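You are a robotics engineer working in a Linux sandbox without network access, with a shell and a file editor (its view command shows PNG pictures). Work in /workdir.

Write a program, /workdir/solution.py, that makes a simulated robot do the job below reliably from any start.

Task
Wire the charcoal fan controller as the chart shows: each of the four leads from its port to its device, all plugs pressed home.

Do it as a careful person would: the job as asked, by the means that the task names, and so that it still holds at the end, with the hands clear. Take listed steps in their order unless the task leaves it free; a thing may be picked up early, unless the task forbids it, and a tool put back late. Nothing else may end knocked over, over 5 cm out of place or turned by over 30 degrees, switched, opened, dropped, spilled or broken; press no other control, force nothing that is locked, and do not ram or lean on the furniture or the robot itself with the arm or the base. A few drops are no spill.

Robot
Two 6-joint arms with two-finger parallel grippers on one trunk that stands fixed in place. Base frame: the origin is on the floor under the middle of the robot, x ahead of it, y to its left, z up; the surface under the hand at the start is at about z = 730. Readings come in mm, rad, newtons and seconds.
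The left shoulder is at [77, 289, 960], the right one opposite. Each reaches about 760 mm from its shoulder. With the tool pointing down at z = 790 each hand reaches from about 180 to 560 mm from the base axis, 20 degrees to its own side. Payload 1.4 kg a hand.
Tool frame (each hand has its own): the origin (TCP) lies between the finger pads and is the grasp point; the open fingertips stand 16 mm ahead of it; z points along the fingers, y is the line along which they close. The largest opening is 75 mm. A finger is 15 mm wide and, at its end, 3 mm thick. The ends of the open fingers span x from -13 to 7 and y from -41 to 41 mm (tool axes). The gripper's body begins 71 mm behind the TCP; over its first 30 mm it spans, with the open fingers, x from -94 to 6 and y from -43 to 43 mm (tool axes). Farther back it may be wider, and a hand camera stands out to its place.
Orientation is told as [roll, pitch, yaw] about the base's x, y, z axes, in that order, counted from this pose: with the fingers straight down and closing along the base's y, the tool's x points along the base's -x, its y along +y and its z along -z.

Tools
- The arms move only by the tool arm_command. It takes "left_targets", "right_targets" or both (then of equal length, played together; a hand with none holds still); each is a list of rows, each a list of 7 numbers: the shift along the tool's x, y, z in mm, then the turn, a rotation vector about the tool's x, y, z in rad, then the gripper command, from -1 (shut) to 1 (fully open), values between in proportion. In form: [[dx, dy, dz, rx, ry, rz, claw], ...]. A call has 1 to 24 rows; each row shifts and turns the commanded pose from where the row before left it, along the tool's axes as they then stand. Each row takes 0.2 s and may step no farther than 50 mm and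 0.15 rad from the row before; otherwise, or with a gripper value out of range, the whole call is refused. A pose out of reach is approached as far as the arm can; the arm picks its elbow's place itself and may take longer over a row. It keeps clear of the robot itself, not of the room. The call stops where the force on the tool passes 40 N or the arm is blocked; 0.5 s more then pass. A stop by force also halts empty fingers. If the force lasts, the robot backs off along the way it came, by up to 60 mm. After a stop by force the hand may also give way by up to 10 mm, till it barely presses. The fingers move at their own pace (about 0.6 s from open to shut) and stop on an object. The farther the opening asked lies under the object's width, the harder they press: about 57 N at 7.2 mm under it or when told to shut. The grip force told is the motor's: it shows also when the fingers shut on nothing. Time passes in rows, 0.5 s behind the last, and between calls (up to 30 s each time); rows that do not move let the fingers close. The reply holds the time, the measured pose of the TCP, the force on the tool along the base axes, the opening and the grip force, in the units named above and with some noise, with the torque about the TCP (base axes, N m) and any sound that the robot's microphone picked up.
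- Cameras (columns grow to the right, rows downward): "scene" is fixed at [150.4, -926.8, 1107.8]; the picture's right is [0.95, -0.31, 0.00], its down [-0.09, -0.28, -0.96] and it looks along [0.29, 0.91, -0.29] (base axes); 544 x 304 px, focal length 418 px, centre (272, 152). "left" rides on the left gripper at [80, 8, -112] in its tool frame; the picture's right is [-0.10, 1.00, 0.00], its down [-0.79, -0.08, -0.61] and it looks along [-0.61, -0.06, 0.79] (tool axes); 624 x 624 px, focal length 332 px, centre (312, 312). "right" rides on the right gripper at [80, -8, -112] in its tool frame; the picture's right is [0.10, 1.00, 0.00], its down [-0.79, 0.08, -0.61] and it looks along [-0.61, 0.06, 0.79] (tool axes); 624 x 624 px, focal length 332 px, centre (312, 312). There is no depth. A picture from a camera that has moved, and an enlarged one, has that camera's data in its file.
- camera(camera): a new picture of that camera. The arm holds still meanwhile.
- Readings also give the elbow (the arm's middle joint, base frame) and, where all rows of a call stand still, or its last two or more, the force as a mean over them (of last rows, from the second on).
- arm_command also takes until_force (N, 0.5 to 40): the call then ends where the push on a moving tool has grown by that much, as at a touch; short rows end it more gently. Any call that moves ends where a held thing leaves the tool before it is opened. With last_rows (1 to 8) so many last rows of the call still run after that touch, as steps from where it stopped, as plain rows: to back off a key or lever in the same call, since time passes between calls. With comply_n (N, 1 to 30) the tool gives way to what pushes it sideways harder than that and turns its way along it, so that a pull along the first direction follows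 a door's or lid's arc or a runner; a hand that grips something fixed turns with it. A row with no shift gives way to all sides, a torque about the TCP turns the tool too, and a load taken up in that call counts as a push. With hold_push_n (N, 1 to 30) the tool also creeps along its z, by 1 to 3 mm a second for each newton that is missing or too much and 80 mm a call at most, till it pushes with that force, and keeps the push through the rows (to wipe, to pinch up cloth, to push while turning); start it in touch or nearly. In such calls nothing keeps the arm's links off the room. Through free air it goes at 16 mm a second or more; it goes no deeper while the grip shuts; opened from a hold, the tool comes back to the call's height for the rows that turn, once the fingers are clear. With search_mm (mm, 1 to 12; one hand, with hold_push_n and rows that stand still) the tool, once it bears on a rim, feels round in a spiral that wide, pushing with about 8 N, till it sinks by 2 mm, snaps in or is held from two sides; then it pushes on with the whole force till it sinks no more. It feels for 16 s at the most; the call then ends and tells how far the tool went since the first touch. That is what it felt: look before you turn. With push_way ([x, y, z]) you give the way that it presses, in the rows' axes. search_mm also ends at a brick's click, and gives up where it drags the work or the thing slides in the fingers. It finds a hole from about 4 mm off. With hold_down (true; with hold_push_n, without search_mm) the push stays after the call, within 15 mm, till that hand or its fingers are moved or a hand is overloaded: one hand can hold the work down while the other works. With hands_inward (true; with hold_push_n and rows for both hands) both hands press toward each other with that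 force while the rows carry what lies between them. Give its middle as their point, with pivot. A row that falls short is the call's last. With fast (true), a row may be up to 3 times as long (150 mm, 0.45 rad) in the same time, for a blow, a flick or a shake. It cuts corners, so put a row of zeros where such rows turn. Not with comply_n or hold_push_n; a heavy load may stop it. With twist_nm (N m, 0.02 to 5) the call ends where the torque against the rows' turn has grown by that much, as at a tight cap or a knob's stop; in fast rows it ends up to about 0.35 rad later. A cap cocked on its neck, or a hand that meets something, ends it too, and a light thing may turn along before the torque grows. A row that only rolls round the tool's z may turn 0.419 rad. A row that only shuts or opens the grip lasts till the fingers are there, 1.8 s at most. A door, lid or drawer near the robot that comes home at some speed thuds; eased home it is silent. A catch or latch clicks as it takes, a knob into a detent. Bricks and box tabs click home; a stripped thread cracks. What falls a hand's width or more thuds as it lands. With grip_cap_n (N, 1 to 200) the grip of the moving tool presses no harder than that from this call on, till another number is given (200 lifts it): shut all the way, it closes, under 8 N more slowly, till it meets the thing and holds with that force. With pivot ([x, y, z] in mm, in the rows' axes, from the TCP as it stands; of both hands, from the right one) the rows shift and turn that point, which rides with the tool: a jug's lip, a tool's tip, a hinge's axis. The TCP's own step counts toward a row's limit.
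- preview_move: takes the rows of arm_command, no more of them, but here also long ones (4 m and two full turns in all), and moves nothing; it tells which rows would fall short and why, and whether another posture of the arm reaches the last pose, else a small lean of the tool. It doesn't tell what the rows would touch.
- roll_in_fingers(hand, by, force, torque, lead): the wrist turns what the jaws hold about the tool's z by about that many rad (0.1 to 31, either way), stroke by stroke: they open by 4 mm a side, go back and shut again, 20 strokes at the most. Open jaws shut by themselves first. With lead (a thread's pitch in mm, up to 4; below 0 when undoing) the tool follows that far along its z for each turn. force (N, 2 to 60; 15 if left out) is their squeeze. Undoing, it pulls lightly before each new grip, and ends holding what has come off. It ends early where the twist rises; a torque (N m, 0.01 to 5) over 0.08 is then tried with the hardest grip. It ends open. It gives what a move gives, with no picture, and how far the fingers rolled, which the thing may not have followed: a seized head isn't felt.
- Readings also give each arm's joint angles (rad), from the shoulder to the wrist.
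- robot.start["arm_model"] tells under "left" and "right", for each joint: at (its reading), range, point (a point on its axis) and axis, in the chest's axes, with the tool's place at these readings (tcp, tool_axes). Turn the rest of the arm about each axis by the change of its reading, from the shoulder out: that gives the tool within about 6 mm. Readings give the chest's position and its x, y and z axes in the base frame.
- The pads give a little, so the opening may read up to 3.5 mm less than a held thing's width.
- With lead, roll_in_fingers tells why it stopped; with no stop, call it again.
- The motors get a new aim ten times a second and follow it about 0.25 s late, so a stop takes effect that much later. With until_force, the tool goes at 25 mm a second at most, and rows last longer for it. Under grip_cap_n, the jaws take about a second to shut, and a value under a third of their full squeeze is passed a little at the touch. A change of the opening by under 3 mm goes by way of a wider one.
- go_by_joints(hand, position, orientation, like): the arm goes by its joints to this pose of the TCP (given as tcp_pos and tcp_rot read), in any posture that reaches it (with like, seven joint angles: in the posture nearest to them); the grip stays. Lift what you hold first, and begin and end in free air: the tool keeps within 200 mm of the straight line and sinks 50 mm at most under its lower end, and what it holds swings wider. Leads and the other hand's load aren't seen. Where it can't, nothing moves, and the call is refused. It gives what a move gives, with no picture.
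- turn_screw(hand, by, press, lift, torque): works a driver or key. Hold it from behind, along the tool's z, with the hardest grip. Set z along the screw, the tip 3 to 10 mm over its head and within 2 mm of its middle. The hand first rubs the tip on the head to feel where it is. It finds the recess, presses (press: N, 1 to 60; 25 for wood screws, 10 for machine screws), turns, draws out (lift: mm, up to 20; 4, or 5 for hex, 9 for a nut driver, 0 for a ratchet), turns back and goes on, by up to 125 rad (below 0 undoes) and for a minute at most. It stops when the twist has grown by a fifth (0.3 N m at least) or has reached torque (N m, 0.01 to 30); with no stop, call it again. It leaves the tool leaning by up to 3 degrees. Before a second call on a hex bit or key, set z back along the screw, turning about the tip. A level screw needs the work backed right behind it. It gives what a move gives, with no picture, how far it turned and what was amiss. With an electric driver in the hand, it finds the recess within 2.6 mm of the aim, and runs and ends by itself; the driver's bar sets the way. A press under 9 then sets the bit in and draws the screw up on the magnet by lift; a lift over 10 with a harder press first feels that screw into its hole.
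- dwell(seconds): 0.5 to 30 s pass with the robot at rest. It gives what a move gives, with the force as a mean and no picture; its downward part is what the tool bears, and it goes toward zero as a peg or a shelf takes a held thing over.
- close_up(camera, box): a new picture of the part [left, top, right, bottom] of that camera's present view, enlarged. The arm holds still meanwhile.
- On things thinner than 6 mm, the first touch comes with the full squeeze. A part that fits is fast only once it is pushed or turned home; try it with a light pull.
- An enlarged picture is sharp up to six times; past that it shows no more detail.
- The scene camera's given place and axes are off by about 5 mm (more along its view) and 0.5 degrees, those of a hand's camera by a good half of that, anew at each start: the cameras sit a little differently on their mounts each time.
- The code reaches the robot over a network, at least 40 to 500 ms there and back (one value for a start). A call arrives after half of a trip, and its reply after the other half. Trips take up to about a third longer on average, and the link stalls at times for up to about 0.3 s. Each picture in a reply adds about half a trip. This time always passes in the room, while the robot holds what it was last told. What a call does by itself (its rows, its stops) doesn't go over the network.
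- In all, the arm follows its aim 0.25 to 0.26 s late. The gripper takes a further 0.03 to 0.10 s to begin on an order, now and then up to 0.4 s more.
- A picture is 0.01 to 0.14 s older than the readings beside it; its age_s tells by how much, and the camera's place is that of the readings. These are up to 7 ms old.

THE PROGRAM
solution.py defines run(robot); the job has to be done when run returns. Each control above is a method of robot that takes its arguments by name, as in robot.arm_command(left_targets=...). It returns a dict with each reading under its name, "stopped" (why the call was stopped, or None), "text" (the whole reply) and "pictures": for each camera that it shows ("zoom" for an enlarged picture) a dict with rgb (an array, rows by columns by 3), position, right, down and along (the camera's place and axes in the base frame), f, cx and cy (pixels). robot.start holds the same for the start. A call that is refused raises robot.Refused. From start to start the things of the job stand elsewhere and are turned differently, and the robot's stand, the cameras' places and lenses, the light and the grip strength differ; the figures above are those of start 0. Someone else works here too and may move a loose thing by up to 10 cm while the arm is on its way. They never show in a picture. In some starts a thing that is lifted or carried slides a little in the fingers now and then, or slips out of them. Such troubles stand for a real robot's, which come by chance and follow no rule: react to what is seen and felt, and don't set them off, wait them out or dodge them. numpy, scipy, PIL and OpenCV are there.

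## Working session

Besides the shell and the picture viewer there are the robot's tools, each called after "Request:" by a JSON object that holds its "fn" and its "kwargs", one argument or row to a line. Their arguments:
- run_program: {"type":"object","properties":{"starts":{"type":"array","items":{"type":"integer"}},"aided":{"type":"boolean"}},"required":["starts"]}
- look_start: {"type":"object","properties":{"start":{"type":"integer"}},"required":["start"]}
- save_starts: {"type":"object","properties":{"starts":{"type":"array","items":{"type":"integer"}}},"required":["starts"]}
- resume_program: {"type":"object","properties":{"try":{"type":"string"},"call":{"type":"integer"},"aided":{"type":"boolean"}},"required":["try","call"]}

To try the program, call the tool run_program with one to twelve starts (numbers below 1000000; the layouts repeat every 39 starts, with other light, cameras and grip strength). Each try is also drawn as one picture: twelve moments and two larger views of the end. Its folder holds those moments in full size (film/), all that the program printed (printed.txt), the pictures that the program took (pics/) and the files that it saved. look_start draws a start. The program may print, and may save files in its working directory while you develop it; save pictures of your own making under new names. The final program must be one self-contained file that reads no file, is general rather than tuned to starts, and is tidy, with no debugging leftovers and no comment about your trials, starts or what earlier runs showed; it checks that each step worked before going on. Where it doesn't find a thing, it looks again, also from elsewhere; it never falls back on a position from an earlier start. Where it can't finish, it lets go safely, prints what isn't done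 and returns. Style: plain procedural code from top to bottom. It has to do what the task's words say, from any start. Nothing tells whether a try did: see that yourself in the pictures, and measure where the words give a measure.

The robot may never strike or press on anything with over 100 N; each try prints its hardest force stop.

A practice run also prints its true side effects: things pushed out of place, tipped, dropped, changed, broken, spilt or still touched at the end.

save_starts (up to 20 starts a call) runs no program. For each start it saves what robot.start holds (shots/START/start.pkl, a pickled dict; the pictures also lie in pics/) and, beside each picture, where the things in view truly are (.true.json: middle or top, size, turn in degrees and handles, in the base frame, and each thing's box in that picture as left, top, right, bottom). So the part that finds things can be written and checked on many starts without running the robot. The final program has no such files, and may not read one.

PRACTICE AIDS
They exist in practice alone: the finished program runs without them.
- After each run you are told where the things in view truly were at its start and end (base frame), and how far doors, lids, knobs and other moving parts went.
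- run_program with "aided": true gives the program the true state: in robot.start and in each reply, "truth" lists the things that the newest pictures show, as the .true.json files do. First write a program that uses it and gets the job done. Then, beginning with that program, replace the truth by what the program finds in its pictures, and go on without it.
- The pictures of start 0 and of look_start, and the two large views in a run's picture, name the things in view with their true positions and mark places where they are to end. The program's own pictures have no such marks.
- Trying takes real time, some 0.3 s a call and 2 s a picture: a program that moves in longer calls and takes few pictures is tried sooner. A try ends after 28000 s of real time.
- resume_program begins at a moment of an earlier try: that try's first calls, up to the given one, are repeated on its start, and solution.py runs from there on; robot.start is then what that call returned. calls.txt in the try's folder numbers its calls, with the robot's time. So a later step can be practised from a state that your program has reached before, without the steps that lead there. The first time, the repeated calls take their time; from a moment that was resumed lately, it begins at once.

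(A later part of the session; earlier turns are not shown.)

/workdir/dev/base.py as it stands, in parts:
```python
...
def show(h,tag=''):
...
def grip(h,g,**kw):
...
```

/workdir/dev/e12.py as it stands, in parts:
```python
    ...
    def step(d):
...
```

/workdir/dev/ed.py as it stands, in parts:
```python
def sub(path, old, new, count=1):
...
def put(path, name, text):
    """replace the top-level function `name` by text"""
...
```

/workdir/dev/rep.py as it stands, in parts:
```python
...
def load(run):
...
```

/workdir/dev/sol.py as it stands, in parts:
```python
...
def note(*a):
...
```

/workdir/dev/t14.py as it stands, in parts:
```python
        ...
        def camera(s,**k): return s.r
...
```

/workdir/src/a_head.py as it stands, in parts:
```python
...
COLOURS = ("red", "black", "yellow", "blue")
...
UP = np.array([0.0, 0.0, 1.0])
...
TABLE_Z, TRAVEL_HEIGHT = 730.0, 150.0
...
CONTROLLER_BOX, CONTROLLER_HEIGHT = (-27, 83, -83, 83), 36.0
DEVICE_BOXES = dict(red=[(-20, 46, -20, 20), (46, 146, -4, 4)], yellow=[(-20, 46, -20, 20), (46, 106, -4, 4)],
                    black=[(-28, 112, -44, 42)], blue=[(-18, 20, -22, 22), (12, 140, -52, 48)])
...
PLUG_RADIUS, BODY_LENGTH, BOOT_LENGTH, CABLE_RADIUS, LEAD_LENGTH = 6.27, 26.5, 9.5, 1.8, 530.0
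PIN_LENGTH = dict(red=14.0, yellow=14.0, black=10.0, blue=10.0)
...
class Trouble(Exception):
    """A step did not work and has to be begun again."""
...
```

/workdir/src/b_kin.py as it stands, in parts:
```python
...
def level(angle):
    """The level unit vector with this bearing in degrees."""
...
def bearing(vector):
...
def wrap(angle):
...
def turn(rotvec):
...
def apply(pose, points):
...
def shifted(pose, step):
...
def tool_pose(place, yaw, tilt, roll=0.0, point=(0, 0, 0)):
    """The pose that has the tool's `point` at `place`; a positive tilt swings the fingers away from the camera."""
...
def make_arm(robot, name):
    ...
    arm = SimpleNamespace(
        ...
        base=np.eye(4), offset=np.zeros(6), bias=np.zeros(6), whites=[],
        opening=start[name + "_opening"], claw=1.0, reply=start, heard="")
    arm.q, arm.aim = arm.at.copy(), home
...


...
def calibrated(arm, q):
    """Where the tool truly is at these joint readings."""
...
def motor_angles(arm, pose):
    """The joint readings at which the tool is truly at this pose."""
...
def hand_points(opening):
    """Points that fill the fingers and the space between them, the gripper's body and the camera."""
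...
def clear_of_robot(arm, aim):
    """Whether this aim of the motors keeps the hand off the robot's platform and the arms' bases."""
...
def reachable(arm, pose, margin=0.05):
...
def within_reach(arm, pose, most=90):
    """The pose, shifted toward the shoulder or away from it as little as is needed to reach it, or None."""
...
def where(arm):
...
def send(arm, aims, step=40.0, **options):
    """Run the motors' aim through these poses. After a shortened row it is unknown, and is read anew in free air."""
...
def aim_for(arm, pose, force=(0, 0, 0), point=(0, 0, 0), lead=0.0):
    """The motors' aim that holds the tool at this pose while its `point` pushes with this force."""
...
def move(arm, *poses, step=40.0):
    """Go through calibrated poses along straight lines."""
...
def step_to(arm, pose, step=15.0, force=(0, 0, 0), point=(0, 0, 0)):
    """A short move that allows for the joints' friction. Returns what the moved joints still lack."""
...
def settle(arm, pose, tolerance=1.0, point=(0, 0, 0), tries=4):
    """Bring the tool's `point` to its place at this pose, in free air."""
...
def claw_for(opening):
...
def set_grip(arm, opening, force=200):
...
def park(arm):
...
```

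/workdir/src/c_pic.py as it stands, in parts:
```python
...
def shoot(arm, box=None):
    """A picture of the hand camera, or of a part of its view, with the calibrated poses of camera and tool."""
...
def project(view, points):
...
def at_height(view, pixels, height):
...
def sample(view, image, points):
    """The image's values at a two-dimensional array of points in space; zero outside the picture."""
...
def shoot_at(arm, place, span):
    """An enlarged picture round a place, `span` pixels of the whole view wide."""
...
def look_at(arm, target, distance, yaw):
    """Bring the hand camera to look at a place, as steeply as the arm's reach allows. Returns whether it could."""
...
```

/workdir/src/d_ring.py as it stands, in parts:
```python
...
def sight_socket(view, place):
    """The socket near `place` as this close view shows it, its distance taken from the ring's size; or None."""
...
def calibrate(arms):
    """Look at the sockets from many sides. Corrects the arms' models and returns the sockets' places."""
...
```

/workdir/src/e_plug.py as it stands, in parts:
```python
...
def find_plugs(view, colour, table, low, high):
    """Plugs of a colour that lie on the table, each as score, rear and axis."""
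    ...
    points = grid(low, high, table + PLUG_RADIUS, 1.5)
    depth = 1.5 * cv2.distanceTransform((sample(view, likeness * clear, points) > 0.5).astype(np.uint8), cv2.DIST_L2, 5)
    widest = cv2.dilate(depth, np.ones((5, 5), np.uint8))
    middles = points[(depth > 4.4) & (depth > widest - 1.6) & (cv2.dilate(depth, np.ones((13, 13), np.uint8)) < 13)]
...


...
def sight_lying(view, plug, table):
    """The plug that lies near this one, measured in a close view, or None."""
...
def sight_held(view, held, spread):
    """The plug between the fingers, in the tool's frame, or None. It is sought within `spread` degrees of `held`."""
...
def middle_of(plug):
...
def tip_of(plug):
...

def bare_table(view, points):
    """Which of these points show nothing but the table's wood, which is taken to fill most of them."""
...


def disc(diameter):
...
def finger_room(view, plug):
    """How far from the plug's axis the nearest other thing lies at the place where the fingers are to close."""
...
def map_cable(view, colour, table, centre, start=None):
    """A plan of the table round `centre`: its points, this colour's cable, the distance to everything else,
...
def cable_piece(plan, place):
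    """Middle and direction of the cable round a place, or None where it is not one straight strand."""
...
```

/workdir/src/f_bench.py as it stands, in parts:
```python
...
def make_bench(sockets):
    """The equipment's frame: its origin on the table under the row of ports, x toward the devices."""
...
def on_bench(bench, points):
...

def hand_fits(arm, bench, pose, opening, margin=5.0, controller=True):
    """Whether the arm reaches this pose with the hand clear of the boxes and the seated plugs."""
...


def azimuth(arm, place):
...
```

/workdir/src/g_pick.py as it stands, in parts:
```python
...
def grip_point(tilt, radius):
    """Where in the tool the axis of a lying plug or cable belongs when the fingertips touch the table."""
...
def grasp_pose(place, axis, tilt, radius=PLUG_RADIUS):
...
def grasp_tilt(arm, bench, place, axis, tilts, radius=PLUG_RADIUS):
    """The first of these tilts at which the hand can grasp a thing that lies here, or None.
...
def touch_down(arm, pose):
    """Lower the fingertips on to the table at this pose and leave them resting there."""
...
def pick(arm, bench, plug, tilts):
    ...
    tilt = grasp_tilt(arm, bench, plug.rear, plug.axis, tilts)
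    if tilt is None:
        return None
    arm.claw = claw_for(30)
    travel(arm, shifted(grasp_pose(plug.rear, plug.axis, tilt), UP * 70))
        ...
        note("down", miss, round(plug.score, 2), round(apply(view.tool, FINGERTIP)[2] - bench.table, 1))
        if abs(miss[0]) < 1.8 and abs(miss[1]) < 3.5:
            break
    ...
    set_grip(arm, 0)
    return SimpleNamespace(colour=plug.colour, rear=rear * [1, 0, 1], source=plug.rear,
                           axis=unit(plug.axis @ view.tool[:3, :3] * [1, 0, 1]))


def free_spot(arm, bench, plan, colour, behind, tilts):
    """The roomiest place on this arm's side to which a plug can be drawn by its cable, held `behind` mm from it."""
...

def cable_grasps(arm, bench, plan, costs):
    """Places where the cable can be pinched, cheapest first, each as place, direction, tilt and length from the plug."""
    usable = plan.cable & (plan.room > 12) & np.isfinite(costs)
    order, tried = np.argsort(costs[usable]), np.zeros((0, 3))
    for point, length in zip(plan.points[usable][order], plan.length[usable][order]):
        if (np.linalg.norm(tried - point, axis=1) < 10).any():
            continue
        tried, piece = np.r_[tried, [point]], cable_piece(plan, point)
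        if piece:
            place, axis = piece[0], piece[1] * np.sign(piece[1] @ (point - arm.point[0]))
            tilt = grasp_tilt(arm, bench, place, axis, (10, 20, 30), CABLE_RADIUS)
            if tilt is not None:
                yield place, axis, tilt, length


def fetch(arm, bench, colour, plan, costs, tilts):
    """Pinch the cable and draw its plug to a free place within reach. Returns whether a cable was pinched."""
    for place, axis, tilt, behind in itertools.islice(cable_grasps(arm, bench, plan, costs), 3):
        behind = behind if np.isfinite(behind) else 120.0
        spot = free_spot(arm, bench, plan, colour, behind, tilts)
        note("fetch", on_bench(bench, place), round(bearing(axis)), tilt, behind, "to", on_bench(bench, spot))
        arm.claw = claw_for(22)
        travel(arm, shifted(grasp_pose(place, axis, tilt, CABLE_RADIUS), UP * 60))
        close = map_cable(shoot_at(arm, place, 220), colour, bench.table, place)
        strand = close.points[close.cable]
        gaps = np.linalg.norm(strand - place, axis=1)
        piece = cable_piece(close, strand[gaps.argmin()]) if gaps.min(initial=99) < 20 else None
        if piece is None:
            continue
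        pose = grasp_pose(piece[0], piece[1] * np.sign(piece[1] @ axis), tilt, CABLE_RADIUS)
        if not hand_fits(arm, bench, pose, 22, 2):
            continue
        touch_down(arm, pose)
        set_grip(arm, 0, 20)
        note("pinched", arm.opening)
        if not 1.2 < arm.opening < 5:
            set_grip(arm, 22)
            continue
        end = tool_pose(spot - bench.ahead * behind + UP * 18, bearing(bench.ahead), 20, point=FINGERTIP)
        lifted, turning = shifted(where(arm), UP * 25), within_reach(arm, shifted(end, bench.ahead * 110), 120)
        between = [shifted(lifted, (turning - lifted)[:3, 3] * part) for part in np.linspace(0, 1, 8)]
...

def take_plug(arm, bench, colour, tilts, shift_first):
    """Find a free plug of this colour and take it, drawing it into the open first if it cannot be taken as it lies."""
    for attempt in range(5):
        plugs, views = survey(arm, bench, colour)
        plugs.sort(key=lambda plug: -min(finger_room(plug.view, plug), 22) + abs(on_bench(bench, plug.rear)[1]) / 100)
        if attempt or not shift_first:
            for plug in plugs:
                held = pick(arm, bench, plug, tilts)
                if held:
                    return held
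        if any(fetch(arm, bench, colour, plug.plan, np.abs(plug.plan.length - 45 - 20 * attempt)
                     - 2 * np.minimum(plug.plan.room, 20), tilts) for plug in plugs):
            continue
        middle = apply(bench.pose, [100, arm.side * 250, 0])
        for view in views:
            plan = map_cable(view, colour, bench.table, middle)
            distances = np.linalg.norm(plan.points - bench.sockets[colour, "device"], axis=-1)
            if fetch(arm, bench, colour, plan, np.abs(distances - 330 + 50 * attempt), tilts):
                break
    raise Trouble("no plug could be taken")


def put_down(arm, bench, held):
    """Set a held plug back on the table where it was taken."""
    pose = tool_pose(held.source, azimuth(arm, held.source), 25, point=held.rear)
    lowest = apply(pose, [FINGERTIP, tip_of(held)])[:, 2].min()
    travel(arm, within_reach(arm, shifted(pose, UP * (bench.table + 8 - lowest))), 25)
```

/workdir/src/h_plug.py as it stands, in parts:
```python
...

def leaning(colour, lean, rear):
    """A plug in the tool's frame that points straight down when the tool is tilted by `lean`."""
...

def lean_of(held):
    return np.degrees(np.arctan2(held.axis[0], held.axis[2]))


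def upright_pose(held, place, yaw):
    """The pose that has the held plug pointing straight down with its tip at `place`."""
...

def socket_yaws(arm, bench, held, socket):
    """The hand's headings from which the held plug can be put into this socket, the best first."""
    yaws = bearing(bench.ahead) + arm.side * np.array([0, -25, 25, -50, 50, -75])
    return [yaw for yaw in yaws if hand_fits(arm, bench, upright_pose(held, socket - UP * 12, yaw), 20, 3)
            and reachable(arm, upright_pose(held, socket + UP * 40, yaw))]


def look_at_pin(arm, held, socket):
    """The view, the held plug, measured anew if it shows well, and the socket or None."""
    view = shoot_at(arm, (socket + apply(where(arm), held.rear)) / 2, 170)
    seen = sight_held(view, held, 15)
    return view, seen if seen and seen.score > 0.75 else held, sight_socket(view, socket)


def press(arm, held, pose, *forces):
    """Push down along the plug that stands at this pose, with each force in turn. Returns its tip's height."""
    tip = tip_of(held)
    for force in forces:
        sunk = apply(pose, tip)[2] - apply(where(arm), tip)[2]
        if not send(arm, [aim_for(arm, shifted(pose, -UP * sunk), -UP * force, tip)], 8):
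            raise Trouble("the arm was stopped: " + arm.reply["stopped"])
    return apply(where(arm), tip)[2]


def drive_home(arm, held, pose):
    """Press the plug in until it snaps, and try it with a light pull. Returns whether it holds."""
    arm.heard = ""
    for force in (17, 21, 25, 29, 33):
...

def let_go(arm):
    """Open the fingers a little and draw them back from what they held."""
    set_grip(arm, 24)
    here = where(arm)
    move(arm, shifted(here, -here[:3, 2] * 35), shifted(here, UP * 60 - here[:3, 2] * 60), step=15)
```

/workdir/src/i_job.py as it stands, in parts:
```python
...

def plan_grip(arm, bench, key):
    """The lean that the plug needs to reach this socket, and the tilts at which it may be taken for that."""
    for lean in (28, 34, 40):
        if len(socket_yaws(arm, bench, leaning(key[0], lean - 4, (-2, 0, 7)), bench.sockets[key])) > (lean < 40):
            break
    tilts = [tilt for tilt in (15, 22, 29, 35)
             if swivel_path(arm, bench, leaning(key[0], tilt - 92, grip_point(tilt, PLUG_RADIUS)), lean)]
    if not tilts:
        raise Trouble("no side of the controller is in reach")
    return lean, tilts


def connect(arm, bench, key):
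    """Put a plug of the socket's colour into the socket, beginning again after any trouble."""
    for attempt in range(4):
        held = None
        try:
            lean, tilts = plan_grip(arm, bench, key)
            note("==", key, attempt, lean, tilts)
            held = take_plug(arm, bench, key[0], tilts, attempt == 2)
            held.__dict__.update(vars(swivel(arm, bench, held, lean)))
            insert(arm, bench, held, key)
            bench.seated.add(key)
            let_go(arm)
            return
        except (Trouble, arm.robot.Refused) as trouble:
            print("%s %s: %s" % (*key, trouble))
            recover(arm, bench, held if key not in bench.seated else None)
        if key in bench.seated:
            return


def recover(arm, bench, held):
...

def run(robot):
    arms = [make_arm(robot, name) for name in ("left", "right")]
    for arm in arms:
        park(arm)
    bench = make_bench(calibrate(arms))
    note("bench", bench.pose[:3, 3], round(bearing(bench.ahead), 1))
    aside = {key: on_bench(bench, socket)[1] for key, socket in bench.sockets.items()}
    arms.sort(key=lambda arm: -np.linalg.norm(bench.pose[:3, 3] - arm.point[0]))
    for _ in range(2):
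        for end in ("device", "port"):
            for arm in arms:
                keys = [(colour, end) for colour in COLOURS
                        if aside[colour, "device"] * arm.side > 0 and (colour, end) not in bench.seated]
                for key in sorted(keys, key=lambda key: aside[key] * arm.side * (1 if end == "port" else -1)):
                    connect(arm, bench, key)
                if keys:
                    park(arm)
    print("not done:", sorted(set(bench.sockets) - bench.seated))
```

View /workdir/view/t.png

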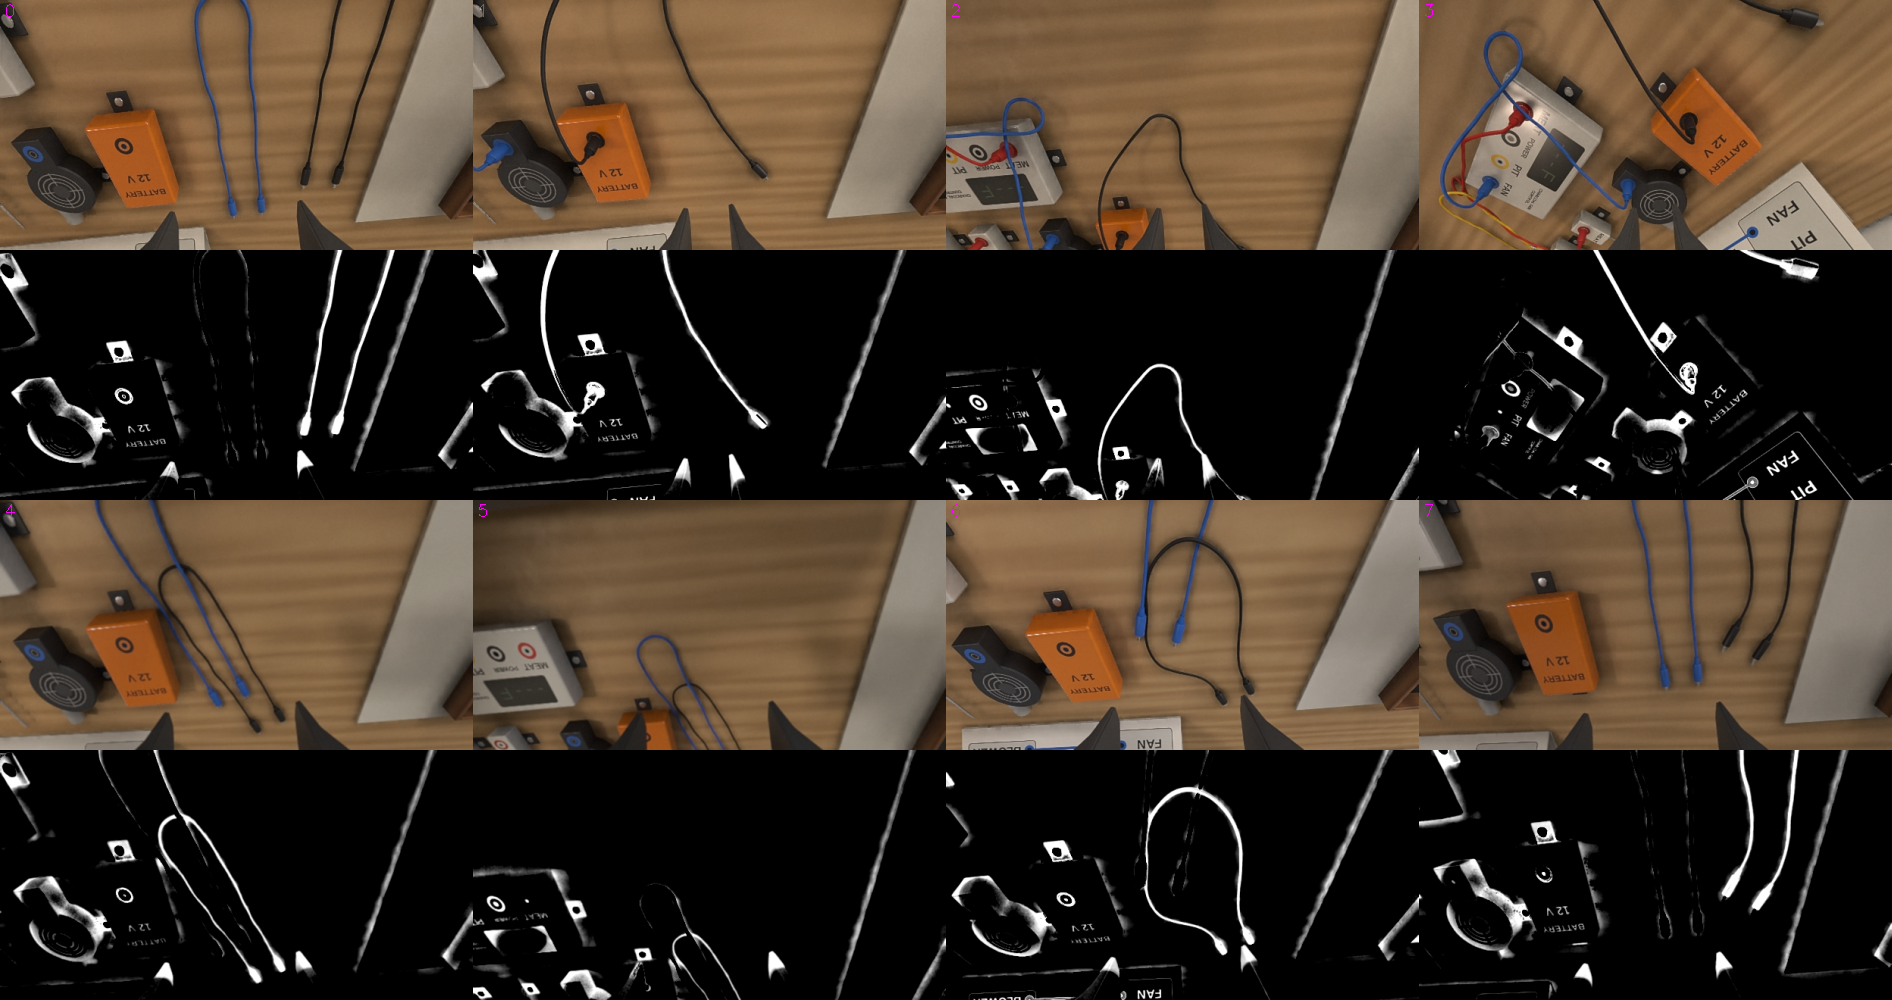

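```bash
cd /workdir/dev && python - <<'E'
from ed import *
put('b_kin.py','travel','''
def way_to(arm, pose):
    """Poses that lead there at a height that clears the equipment, with each joint going straight to its end."""
    ends = [within_reach(arm, shifted(end, UP * max(0, TABLE_Z + TRAVEL_HEIGHT - end[2, 3]))) for end in (where(arm), pose)]
    ends = [end for end in ends if end is not None]
    if len(ends) == 2:
        first, last = (motor_angles(arm, end) for end in ends)
        count = int(np.abs(last - first).max() / 0.7) + 2
        between = calibrated(arm, np.linspace(first, last, count)[1:-1]) if count > 2 else []
        lowest = min(end[2, 3] for end in ends)
        ends[1:1] = [shifted(mid, UP * max(0, lowest - mid[2, 3])) for mid in between]
    return ends + [pose]


def travel(arm, pose, step=40.0):
    try:
        move(arm, *way_to(arm, pose), step=step)
    except OutOfReach:
        move(arm, *way_to(arm, pose), step=step)
''')
put('f_bench.py','hand_fits','''
def clearance(bench, points, controller=True):
    """The least distance from these points to the boxes and the seated plugs."""
    solids = [(*CONTROLLER_BOX, CONTROLLER_HEIGHT)] if controller else []
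    for (colour, end), socket in bench.sockets.items():
        x, y, top = on_bench(bench, socket)
        if end == "device":
            solids += [(x + near, x + far, y + right, y + left, top) for near, far, right, left in DEVICE_BOXES[colour]]
        if (colour, end) in bench.seated:
            solids.append((x - 7, x + 7, y - 7, y + 7, top + BODY_LENGTH + BOOT_LENGTH + 12))
    x, y, z = on_bench(bench, points).T[..., None]
    near, far, right, left, top = np.array(solids).T
    gaps = np.maximum([np.maximum(near - x, x - far), np.maximum(right - y, y - left), z - top], 0)
    return np.linalg.norm(gaps, axis=0).min()


def hand_fits(arm, bench, pose, opening, margin=5.0, controller=True):
    """Whether the arm reaches this pose with the hand clear of the equipment."""
    return clearance(bench, apply(pose, hand_points(opening)), controller) > margin and reachable(arm, pose, 0.08)
''')
sub('e_plug.py','''    depth = 1.5 * cv2.distanceTransform((sample(view, likeness * clear, points) > 0.5).astype(np.uint8), cv2.DIST_L2, 5)
''','''    own = cv2.morphologyEx((sample(view, likeness * clear, points) > 0.5).astype(np.uint8), cv2.MORPH_CLOSE, disc(3))
    depth = 1.5 * cv2.distanceTransform(own, cv2.DIST_L2, 5)
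''')
put('g_pick.py','survey','''
def free_plugs(view, bench, colour, target):
    """The plugs of this colour that lie in view round the target, each confirmed in an enlarged picture."""
    guesses = [guess for guess in find_plugs(view, colour, bench.table, target[:2] - 330, target[:2] + 330)
               if guess.score > 0.45 and clearance(bench, np.linspace(middle_of(guess), view.camera[:3, 3], 100)) > 0]
    plugs = []
    for guess in guesses[:4]:
        if all(np.linalg.norm(middle_of(guess) - middle_of(plug)) > 22 for plug in plugs):
            close = shoot_at(view.arm, guess.rear, 130)
            plug = sight_lying(close, guess, bench.table)
            if plug and all(np.linalg.norm(middle_of(plug) - middle_of(other)) > 10 for other in plugs):
                plug.room = finger_room(close, plug)
                plug.plan = map_cable(view, colour, bench.table, target, plug.rear - plug.axis * BOOT_LENGTH)
                plugs.append(plug)
        if len(plugs) == 2 - sum(key[0] == colour for key in bench.seated):
            break
    note("survey", colour, len(guesses), [(round(float(p.score), 2), on_bench(bench, p.rear)[:2].round(), round(bearing(p.axis)), int(p.room)) for p in plugs])
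    return plugs


def survey(arm, bench, colour):
    """Look over the table for free plugs of this colour. Returns them, the handiest first, and the views taken."""
    views = []
    for ahead, aside, yaw in ((210, 300, 0), (60, 280, 0), (190, 110, -45), (-30, 200, -60), (330, 280, -20), (150, -150, -50)):
        target = apply(bench.pose, [ahead, arm.side * aside, 0])
        if look_at(arm, target, 370, bearing(bench.ahead) + arm.side * yaw):
            views.append(shoot(arm))
            plugs = free_plugs(views[-1], bench, colour, target)
            if plugs:
                return sorted(plugs, key=lambda plug: abs(on_bench(bench, plug.rear)[1]) / 100 - min(plug.room, 22)), views
    return [], views
''')
sub('g_pick.py','''    if tilt is None:
        return None
    arm.claw = claw_for(30)''','''    if tilt is None or plug.room < 12:
        return None
    arm.claw = claw_for(30)''')
sub('g_pick.py','if abs(miss[0]) < 1.8 and','if -1.8 < miss[0] < 2.6 and')
sub('g_pick.py','source=plug.rear,','source=plug,')
put('g_pick.py','free_spot','''
def free_spot(arm, bench, plan, colour, behind, swing, tilts):
    """The roomiest place on this arm's side, and the heading, for a plug held `behind` mm along its cable.
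    With a `swing` the plug lies on the camera's side of the fingers and can only be turned that far from the arm."""
    anchors = [bench.sockets[key] for key in bench.seated if key[0] == colour]
    spots = []
    for ahead, aside in itertools.product(range(60, 221, 40), range(170, 421, 25)):
        spot = apply(bench.pose, [ahead, arm.side * aside, PLUG_RADIUS])
        heading = level(azimuth(arm, spot) + swing) if swing else bench.ahead
        cells = np.round(([spot + heading * step for step in range(-40, 70, 10)] - plan.points[0, 0])[:, :2] / 1.5)
        room = plan.room[tuple(np.clip(cells, 0, np.array(plan.room.shape) - 1).astype(int).T)].min()
        strain = sum(max(0, np.linalg.norm(spot - heading * behind - anchor) + behind + 130 - LEAD_LENGTH)
                     for anchor in anchors)
        spots.append((min(room, 45) - strain - abs(ahead - 150) / 15 - abs(aside - 290) / 15, spot, heading))
    for _, spot, heading in sorted(spots, key=lambda entry: -entry[0]):
        end = grasp_pose(spot - heading * behind + UP * 5, -heading if swing else heading, 15, CABLE_RADIUS)
        if grasp_tilt(arm, bench, spot + heading * 25, heading, tilts) is not None and hand_fits(arm, bench, end, 22):
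            return spot, heading, end
    return None
''')
put('g_pick.py','cable_grasps','''
def cable_grasps(arm, bench, plan, costs):
    """Places where the cable can be pinched, cheapest first, each as place, direction of the hand, its tilt,
    the length of cable to the plug, and whether the plug lies on the camera's side."""
    usable = plan.cable & (plan.room > 12) & np.isfinite(costs)
    order, tried = np.argsort(costs[usable]), np.zeros((0, 3))
    for point, length in zip(plan.points[usable][order], plan.length[usable][order]):
        if (np.linalg.norm(tried - point, axis=1) < 10).any():
            continue
        tried, piece = np.r_[tried, [point]], cable_piece(plan, point)
        if piece is None:
            continue
        place, axis = piece
        nearer = plan.points[(plan.length < length - 3) & (np.linalg.norm(plan.points - point, axis=-1) < 14)]
        onward = nearer.mean(0) - point if len(nearer) else point - arm.point[0]
        for way in (axis * np.sign(axis @ onward), -axis * np.sign(axis @ onward)):
            tilt = grasp_tilt(arm, bench, place, way, (10, 20, 30), CABLE_RADIUS)
            if tilt is not None:
                yield place, way, tilt, length if np.isfinite(length) else 120.0, way @ onward < 0
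                break


def pinch(arm, bench, colour, place, way, tilt):
    """Take hold of the cable near this place. Returns whether the fingers have it."""
    arm.claw = claw_for(22)
    travel(arm, shifted(grasp_pose(place, way, tilt, CABLE_RADIUS), UP * 60))
    close = map_cable(shoot_at(arm, place, 220), colour, bench.table, place)
    strand = close.points[close.cable]
    gaps = np.linalg.norm(strand - place, axis=1)
    piece = cable_piece(close, strand[gaps.argmin()]) if gaps.min(initial=99) < 20 else None
    pose = piece and grasp_pose(piece[0], piece[1] * np.sign(piece[1] @ way), tilt, CABLE_RADIUS)
    if pose is None or not hand_fits(arm, bench, pose, 22, 2):
        note("no piece", piece)
        return False
    touch_down(arm, pose)
    set_grip(arm, 0, 20)
    note("pinched", arm.opening)
    if not 0.3 < arm.opening < 13:
        set_grip(arm, 22)
    return arm.opening < 13
''')
put('g_pick.py','fetch','''
def fetch(arm, bench, colour, plan, costs, tilts):
    """Pinch the cable and draw its plug to a free place within reach. Returns whether a cable was pinched."""
    for place, way, tilt, behind, backward in itertools.islice(cable_grasps(arm, bench, plan, costs), 3):
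        swing = backward * np.sign(wrap(bearing(-way) - azimuth(arm, place))) * 78
        goal = free_spot(arm, bench, plan, colour, behind, swing, tilts)
        note("fetch", on_bench(bench, place), round(bearing(way)), tilt, behind, swing, "to", goal and on_bench(bench, goal[0]))
        if goal is None or not pinch(arm, bench, colour, place, way, tilt):
            continue
        _, heading, end = goal
        lifted = shifted(where(arm), UP * 25)
        starts = [shifted(end, heading * run + UP * 15) for run in (110, 80, 50, 20, 0)]
        start = next((pose for pose in starts if hand_fits(arm, bench, pose, 4) and on_bench(bench, pose[:3, 3])[0] < 250), end)
        between = [shifted(lifted, (start - lifted)[:3, 3] * part) for part in np.linspace(0, 1, 8)]
        move(arm, lifted, step=12)
        if all(hand_fits(arm, bench, pose, 4) for pose in between) and start[:3, 1] @ lifted[:3, 1] > -0.5:
            move(arm, start, step=20)
        else:
            travel(arm, start, 20)
        move(arm, shifted(end, UP * 10), end, step=15)
        set_grip(arm, 22)
        move(arm, within_reach(arm, shifted(end, UP * 50)), step=20)
        return True
    return False
''')
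put('g_pick.py','take_plug','''
def take_plug(arm, bench, colour, tilts, shift_first):
    """Find a free plug of this colour and take it, drawing it into the open first if it cannot be taken as it lies."""
    for attempt in range(5):
        plugs, views = survey(arm, bench, colour)
        if attempt or not shift_first:
            for plug in plugs:
                held = pick(arm, bench, plug, tilts)
                if held:
                    return held
        if any(fetch(arm, bench, colour, plug.plan, np.abs(plug.plan.length - 30 - 15 * attempt)
                     - 2 * np.minimum(plug.plan.room, 20), tilts) for plug in plugs):
            continue
        middle = apply(bench.pose, [100, arm.side * 250, 0])
        for view in views:
            plan = map_cable(view, colour, bench.table, middle)
            distances = np.linalg.norm(plan.points - bench.sockets[colour, "device"], axis=-1)
            if fetch(arm, bench, colour, plan, np.abs(distances - 330 + 50 * attempt), tilts):
                break
        else:
            if attempt:
                break
    raise Trouble("no plug could be taken")
''')
put('g_pick.py','put_down','''
def put_down(arm, bench, held):
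    """Lay a held plug back where it was taken: set its pin on the table and let it swing down in a loose grip."""
    source, length = held.source, BODY_LENGTH + PIN_LENGTH[held.colour]
    slope = np.radians(np.clip(90 - 35 + lean_of(held), 0, 85))
    poses = [tool_pose(tip_of(source) + length * (UP * np.sin(angle) - source.axis * np.cos(angle)) + UP * (3 - 7 * np.sin(angle)),
                       bearing(source.axis), 35, point=held.rear) for angle in np.linspace(slope, 0, 5)]
    shift = within_reach(arm, shifted(poses[0], UP * 10))
    if shift is None:
        raise Trouble("the plug cannot be laid down")
    travel(arm, shift, 25)
    set_grip(arm, 0, 3)
    move(arm, *[shifted(pose, (shift - poses[0])[:3, 3] * [1, 1, 0]) for pose in poses], step=8)
''')

put('h_plug.py','swivel','''
def push_round(arm, bench, held, lean):
    """Push the loosely held plug against the controller's side, so that it swings round to `lean`.
    Returns poses that lead away from there."""
    path = swivel_path(arm, bench, held, lean)
    if path is None:
        raise Trouble("no side of the controller is in reach")
    wall, inward, poses = path
    travel(arm, shifted(poses[0], UP * 8 - inward * 10), 30)
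    settle(arm, shifted(poses[0], -inward * 8), 1.5, tries=2)
    set_grip(arm, 0, 3)
    note("grip", arm.reply[arm.name + "_finger_force"], on_bench(bench, wall), round(lean_of(held)), lean)
    step_to(arm, shifted(poses[0], inward * 4), 6)
    pushes = np.linspace(3.2, 1.7, len(poses))
    send(arm, [aim_for(arm, pose, inward * push, held.rear) for pose, push in zip(poses, pushes)], 6)
    for push in np.arange(2.3, 7, 0.6):
        gap = (wall - apply(where(arm), held.rear)) @ inward
        seen = look_in_hand(arm, leaning(held.colour, lean - 8), 24) if gap < PLUG_RADIUS + 6 else None
        note("push", round(push, 1), round(gap, 1), seen and (seen.rear, round(lean_of(seen)), round(float(seen.score), 2)))
        if gap < PLUG_RADIUS - 2 or (lean_of(seen) > lean - 4 if seen and seen.score > 0.8 else gap < PLUG_RADIUS + 1):
            break
        send(arm, [aim_for(arm, poses[-1], inward * push, held.rear)], 6)
    set_grip(arm, 0)
    away = (within_reach(arm, shifted(poses[-1], UP * up - inward * back)) for back, up in ((20, 8), (60, 50), (100, 90)))
    return [pose for pose in away if pose is not None]


def swivel(arm, bench, held, lean):
    """Swing the held plug round between the fingers until it is seen to stand at about `lean`."""
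    for _ in range(3):
        sightings = []
        for pose in push_round(arm, bench, held, lean):
            move(arm, pose, step=20)
            seen = look_in_hand(arm, leaning(held.colour, lean), 24)
            note("held", seen and (seen.rear, round(lean_of(seen)), round(float(seen.score), 2)))
            if seen and lean - 12 < lean_of(seen) < 52:
                if seen.score > 0.8 or any(np.linalg.norm(tip_of(seen) - tip_of(other)) < 5 for other in sightings):
                    held.rear, held.axis = seen.rear, seen.axis
                    return
                sightings.append(seen)
        seen = look_in_hand(arm, leaning(held.colour, -40), 63)
        note("wide", seen and (seen.rear, round(lean_of(seen)), round(float(seen.score), 2)))
        if seen and seen.score > 0.7:
            held.rear, held.axis = seen.rear, seen.axis
    raise Trouble("the plug did not swing round")
''')
sub('h_plug.py','def leaning(colour, lean, rear):','def leaning(colour, lean, rear=(-3, 0, 8)):')
put('h_plug.py','socket_yaws','''
def socket_yaws(arm, bench, held, socket):
    """The hand's headings from which the held plug can be pressed into this socket, the best first."""
    yaws = []
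    for yaw in bearing(bench.ahead) - arm.side * np.array([0, 25, -25, 45, 60, 75, 90, -50, 105]):
        home = upright_pose(held, socket - UP * 12, yaw)
        if (hand_fits(arm, bench, home, 20, 3) and reachable(arm, shifted(home, UP * 50))
                and clear_of_robot(arm, aim_for(arm, home, -UP * 21, tip_of(held)))):
            yaws.append(yaw)
    return yaws
''')
put('h_plug.py','look_at_pin','''
def look_at_pin(arm, held, socket):
    """Measure the held plug anew if it shows well. Returns the view and the socket, or None if that does not show."""
    view = shoot_at(arm, (socket + apply(where(arm), held.rear)) / 2, 170)
    seen = sight_held(view, held, 15)
    if seen and (seen.score > 0.8 or seen.score > 0.62 and np.linalg.norm(tip_of(seen) - tip_of(held)) < 5):
        held.rear, held.axis = seen.rear, seen.axis
    note("    pin", seen and (seen.rear, round(lean_of(seen)), round(float(seen.score), 2)))
    return view, sight_socket(view, socket)


def place_of_hole(arm, held, socket):
    """Where the pin, which rests beside or in the hole, would have to be, and how far it is from there in tool axes."""
    view, seen = look_at_pin(arm, held, socket)
    tip = apply(view.tool, tip_of(held))
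    goal = at_height(view, project(view, socket if seen is None else seen), tip[2])
    aside = view.tool[:3, 1]
    note("  miss", np.array([(tip - goal) @ np.cross(aside, UP), (tip - goal) @ aside]), round(tip[2] - socket[2], 1), seen is not None)
    return goal if np.linalg.norm(goal - socket) < 8 else socket, (tip - goal) @ np.cross(aside, UP), (tip - goal) @ aside
''')
put('h_plug.py','press','''
def press(arm, held, pose, *forces):
    """Push down along the plug that stands at this pose, with each force in turn. Returns its tip's height."""
    tip = tip_of(held)
    for force in forces:
        sunk = apply(pose, tip)[2] - apply(where(arm), tip)[2]
        send(arm, [aim_for(arm, shifted(pose, -UP * sunk), -UP * force, tip)], 8)
    return apply(where(arm), tip)[2]
''')
put('h_plug.py','drive_home','''
def drive_home(arm, held, pose, top):
    """Press the plug in until it snaps, if it sinks below `top`, and try it with a light pull. Returns whether it holds."""
    arm.heard = ""
    depth = top - press(arm, held, pose, 12)
    for force in (16, 19, 22, 26) if depth > 3 else ():
        if "snap" in arm.heard or not clear_of_robot(arm, aim_for(arm, where(arm), -UP * force, tip_of(held))):
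            break
        try:
            press(arm, held, pose, force)
        except OutOfReach:
            raise
        except Trouble:     # the soft arm has given way as far as the robot lets it
            break
    home = press(arm, held, pose, 3)
    holds = "snap" in arm.heard and press(arm, held, pose, -4) < home + 6 and "pop" not in arm.heard
    note("home", round(depth, 1), locals().get("force"), arm.heard, holds, round(top - home, 1))
    if holds:
        press(arm, held, pose, 0)
    return holds
''')
put('h_plug.py','insert','''
def seat(arm, bench, held, socket, yaw):
    """Set the pin on its socket, correcting by the camera until it goes in, and press it home. Returns whether it did."""
    travel(arm, upright_pose(held, socket + UP * 22, yaw), 30)
    for height in (7, None):
        _, seen = look_at_pin(arm, held, socket)
        note("hover", round(yaw), None if seen is None else seen - socket)
        if seen is None and height:
            return False
        socket = socket if seen is None else seen
        if height:
            settle(arm, upright_pose(held, socket + UP * height, yaw), 1.0, tip_of(held), 2)
    goal = socket + UP
    for _ in range(6):
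        settle(arm, upright_pose(held, goal + UP * 3.5, yaw), 0.6, tip_of(held))
        step_to(arm, upright_pose(held, goal - UP * 2, yaw), 4)
        pose, top = where(arm), goal[2]
        press(arm, held, pose, 4)
        note("peck", (apply(pose, tip_of(held)) - goal) @ np.array([level(yaw), level(yaw + 90), UP]).T)
        goal, ahead, aside = place_of_hole(arm, held, socket)
        if -8 < ahead < 2.8 and abs(aside) < 2.8:
            if drive_home(arm, held, pose, top):
                return True
            goal, _, _ = place_of_hole(arm, held, socket)
        if goal[2] < top - 3:
            press(arm, held, pose, -8)
    return False


def insert(arm, bench, held, key):
    """Seat the held plug in its socket, trying from up to three sides."""
    tried = []
    for _ in range(3):
        yaws = [yaw for yaw in socket_yaws(arm, bench, held, bench.sockets[key]) if yaw not in tried]
        tried += yaws[:1]
        if yaws and seat(arm, bench, held, bench.sockets[key], yaws[0]):
            return
    raise Trouble("the pin did not find the hole" if tried else "the socket cannot be reached")
''')
put('h_plug.py','let_go','''
def let_go(arm):
    """Open the fingers a little and draw them back from what they held."""
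    set_grip(arm, 24)
    here = where(arm)
    away = (within_reach(arm, shifted(here, UP * up - here[:3, 2] * back)) for up, back in ((0, 35), (60, 60)))
    move(arm, *[pose for pose in away if pose is not None], step=15)
''')

put('i_job.py','plan_grip','''
def plan_grip(arm, bench, key):
    """The lean that the plug needs to reach this socket, and the tilts at which it may be taken for that."""
    for lean in (22, 28, 34, 40):
        if socket_yaws(arm, bench, leaning(key[0], lean - 7), bench.sockets[key]):
            break
    tilts = [tilt for tilt in (15, 22, 29, 35)
             if swivel_path(arm, bench, leaning(key[0], tilt - 92, grip_point(tilt, PLUG_RADIUS)), lean)]
    if not tilts:
        raise Trouble("no side of the controller is in reach")
    return lean, tilts


def succeeds(step, arm, *arguments):
    """Carry out a step, and tell why if it fails."""
    try:
        step(arm, *arguments)
    except (Trouble, arm.robot.Refused) as trouble:
        print("%s hand, %s: %s" % (arm.name, step.__name__, trouble))
        return False
    return True


def plug_in(arm, bench, key, shift_first):
    lean, tilts = plan_grip(arm, bench, key)
    note("==", key, lean, tilts, "t", arm.reply["time"])
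    arm.held = take_plug(arm, bench, key[0], tilts, shift_first)
    swivel(arm, bench, arm.held, lean)
    insert(arm, bench, arm.held, key)
    bench.seated.add(key)
    arm.held = None
''')
put('i_job.py','connect','''
def connect(arm, bench, key):
    """Put a plug of the socket's colour into the socket, beginning again after any trouble."""
    for attempt in range(3):
        done = succeeds(plug_in, arm, bench, key, attempt == 2)
        if arm.held and arm.opening > 0.3:
            succeeds(put_down, arm, bench, arm.held)
        arm.held = None
        if not succeeds(let_go, arm):
            succeeds(let_go, arm)
        if done:
            return
''')
put('i_job.py','recover','')
put('i_job.py','run','''
def run(robot):
    arms = [make_arm(robot, name) for name in ("left", "right")]
    try:
        for arm in arms:
            park(arm)
        bench = make_bench(calibrate(arms))
    except (Trouble, robot.Refused) as trouble:
        print("No lead is connected: %s" % trouble)
        return
    note("bench", bench.pose[:3, 3], round(bearing(bench.ahead), 1))
    aside = {key: on_bench(bench, socket)[1] for key, socket in bench.sockets.items()}
    arms.sort(key=lambda arm: -np.linalg.norm(bench.pose[:3, 3] - arm.point[0]))
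    for _ in range(2):
        for end in ("device", "port"):
            for arm in arms:
                keys = [(colour, end) for colour in COLOURS
                        if aside[colour, "device"] * arm.side > 0 and (colour, end) not in bench.seated]
                for key in sorted(keys, key=lambda key: aside[key] * arm.side * (1 if end == "port" else -1)):
                    connect(arm, bench, key)
                if keys and not succeeds(park, arm):
                    succeeds(park, arm)
    for colour, end in sorted(set(bench.sockets) - bench.seated):
        print("Not done: the %s lead is not plugged into its %s." % (colour, end))
''')
sub('b_kin.py','reply=start, heard="")','reply=start, heard="", held=None)')
sub('h_plug.py','''def lean_of(held):
    return np.degrees(np.arctan2(held.axis[0], held.axis[2]))


''','')
sub('e_plug.py','def bare_table(','''def lean_of(held):
    return np.degrees(np.arctan2(held.axis[0], held.axis[2]))


def bare_table(''')
E
cd .. && ./build.sh y1 && cd dev && cat > t17.py <<'E'
from rep import *
import copy,time
arms,bench0,cal,V=pickle.load(open('/workdir/runs/021_start25/views.pkl','rb')); del V
for a in arms: a.offset*=0; a.base=np.eye(4); a.bias*=0
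for x,y in ((255,-60),(255,60),(255,178),(290,-78),(300,178),(340,60),(400,-78),(400,178),(445,-78),(445,60),(445,178)):
    d=np.array([x,y,730])-bench0.pose[:3,3]; b=make_bench({k:v+d for k,v in bench0.sockets.items()}); print('--',x,y)
    for end in('device','port'):
        s=''
        for c in COLOURS:
            arm=arms[c in('red','yellow')]
            if end=='port': b.seated={k for k in b.sockets if k!=(c,end)}
            try:
                lean,tilts=plan_grip(arm,b,(c,end))
                ys=[socket_yaws(arm,b,leaning(c,lean+k),b.sockets[c,end]) for k in(-8,0,12)]
                s+=' | %s %d t%d %s'%(c[:3],lean,len(tilts),' '.join('%d:%s'%(len(q),round(q[0]) if q else'') for q in ys))
            except Trouble as e: s+=' | %s FAIL'%c
        print(end[:3],s)
E
time python t17.py
```

```text
-- 255 -60
dev  | red 22 t4 9:0 9:0 7:-25 | bla 22 t4 9:0 9:0 8:0 | yel 22 t4 9:0 9:0 7:-25 | blu 22 t4 9:0 9:0 9:0
por  | red 22 t4 4:60 2:90 2:90 | bla 22 t4 3:-75 2:-90 2:-90 | yel 22 t4 6:25 2:90 2:90 | blu 22 t4 3:-75 2:-90 2:-90
-- 255 60
dev  | red 22 t4 9:0 9:0 9:0 | bla 22 t4 9:0 9:0 7:25 | yel 22 t4 9:0 9:0 9:0 | blu 22 t4 9:0 9:0 8:0
por  | red 22 t4 3:75 2:90 2:90 | bla 22 t4 6:-25 2:-90 2:-90 | yel 22 t4 3:75 2:90 2:90 | blu 22 t4 3:-75 2:-90 2:-90
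-- 255 178
dev  | red 22 t3 2:45 7:0 8:0 | bla 22 t4 8:0 8:0 6:-25 | yel 22 t3 9:0 9:0 9:0 | blu 22 t4 9:0 9:0 7:25
por  | red 34 t3 1:90 2:90 0: | bla 22 t4 4:25 2:-90 2:-90 | yel 22 t3 3:75 2:90 2:90 | blu 22 t4 7:0 2:-90 2:-90
-- 290 -78
dev  | red 22 t4 9:0 9:0 9:0 | bla 22 t4 9:0 9:0 9:0 | yel 22 t4 9:0 9:0 9:0 | blu 22 t4 9:0 9:0 9:0
por  | red 22 t4 4:60 3:75 3:75 | bla 22 t4 4:-60 3:-75 3:-75 | yel 22 t4 6:25 3:75 2:90 | blu 22 t4 4:-60 3:-75 3:-75
-- 300 178
dev  | red 28 t3 0: 6:0 7:0 | bla 22 t4 9:0 8:0 8:0 | yel 22 t3 9:0 9:0 9:0 | blu 22 t4 9:0 9:0 9:0
por  | red 34 t2 0: 3:75 0: | bla 22 t4 9:0 3:-75 3:-75 | yel 22 t2 4:60 4:60 3:75 | blu 22 t4 7:-25 3:-75 3:-75
-- 340 60
dev  | red 22 t4 8:0 9:0 9:0 | bla 22 t4 9:0 9:0 9:0 | yel 22 t4 9:0 9:0 9:0 | blu 22 t4 9:0 9:0 9:0
por  | red 22 t4 8:0 5:45 3:75 | bla 22 t4 9:0 6:-45 3:-75 | yel 22 t4 9:0 6:45 3:75 | blu 22 t4 9:0 6:-45 4:-75
-- 400 -78
dev  | red 22 t4 9:0 9:0 9:0 | bla 22 t4 4:0 7:0 8:0 | yel 22 t4 9:0 9:0 8:0 | blu 34 t4 2:-25 5:0 7:0
por  | red 22 t4 9:0 9:0 7:0 | bla 22 t2 9:0 9:0 6:0 | yel 22 t4 9:0 9:0 6:0 | blu 28 t2 4:-25 5:0 2:0
-- 400 178
dev  | red 40 t1 0: 3:25 5:0 | bla 22 t4 9:0 8:0 7:0 | yel 34 t1 2:25 5:0 7:0 | blu 22 t4 9:0 9:0 8:0
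por  | red 40 t1 0: 0: 1:25 | bla 22 t4 9:0 9:0 4:25 | yel 34 t1 4:25 5:0 1:0 | blu 22 t4 9:0 9:0 7:0
-- 445 -78
dev  | red 28 t4 3:0 6:0 7:0 | bla 34 t3 4:0 6:0 6:0 | yel 22 t4 0: 6:0 7:0 | blu 40 t3 0: 4:0 5:0
por  | red 22 t4 9:0 9:0 7:0 | bla 22 t1 6:0 8:0 6:0 | yel 22 t4 9:0 9:0 6:0 | blu 34 t1 1:-60 3:-25 2:0
-- 445 60
dev  | red 40 t3 2:25 5:0 6:0 | bla 22 t4 0: 6:0 7:0 | yel 34 t3 4:0 6:0 6:0 | blu 28 t4 0: 5:0 6:0
por  | red 34 t1 3:25 4:0 2:0 | bla 22 t4 9:0 9:0 6:0 | yel 22 t1 8:0 8:0 6:0 | blu 22 t4 9:0 9:0 7:0
-- 445 178
dev  | red FAIL | bla 22 t4 1:0 6:0 6:0 | yellow FAIL | blu 22 t4 0: 6:0 7:0
por  | red FAIL | bla 22 t4 9:0 9:0 6:0 | yellow FAIL | blu 22 t4 9:0 9:0 7:0
real	1m1.014s
user	1m0.234s
sys	0m0.787s
```

```bash
cd /workdir && ls shots | wc -l; ls shots/0 shots/0/pics; python - <<'E'
import json,glob,numpy as np
np.set_printoptions(precision=0,suppress=True)
for s in range(39):
    T={}
    for f in glob.glob(f'shots/{s}/pics/*.true.json'):
        d=json.load(open(f)); d=d if isinstance(d,list) else d.get('things',d)
        for t in d: T[t['name']]=t
    c=T.get('wiring chart'); k=T.get('table caddy')
    print(s,c and (np.array(c.get('centre',c.get('middle')))[:2],round(c['yaw'])),k and np.array(k.get('centre'))[:2],end=' | ' if s%2==0 else '\n')
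E
```

```text
40
shots/0:
pics
start.pkl

shots/0/pics:
000_left.json
000_left.png
000_left.true.json
000_right.json
000_right.png
000_right.true.json
000_scene.json
000_scene.png
000_scene.true.json
0 (array([ 702., -148.]), -92) None | 1 None [392. 655.]
2 None [392. 655.] | 3 None None
4 None [442. 705.] | 5 None [442. 755.]
6 (array([691., -73.]), -91) [392. 705.] | 7 None None
8 None [492. 805.] | 9 None None
10 None [392. 755.] | 11 None [442. 705.]
12 None [492. 705.] | 13 None [492. 705.]
14 None None | 15 None [392. 655.]
16 None [442. 705.] | 17 None [492. 705.]
18 None None | 19 None [442. 755.]
20 None None | 21 None [442. 705.]
22 None None | 23 None [442. 805.]
24 None None | 25 (array([761.,  90.]), -89) None
26 None [392. 655.] | 27 (array([679., -30.]), -94) [392. 705.]
28 None [442. 755.] | 29 (array([752., -48.]), -90) [442. 705.]
30 None [392. 655.] | 31 None [492. 755.]
32 None [442. 705.] | 33 None [392. 705.]
34 None [392. 655.] | 35 None None
36 None [492. 755.] | 37 None [392. 705.]
38 None [392. 805.] | 
```

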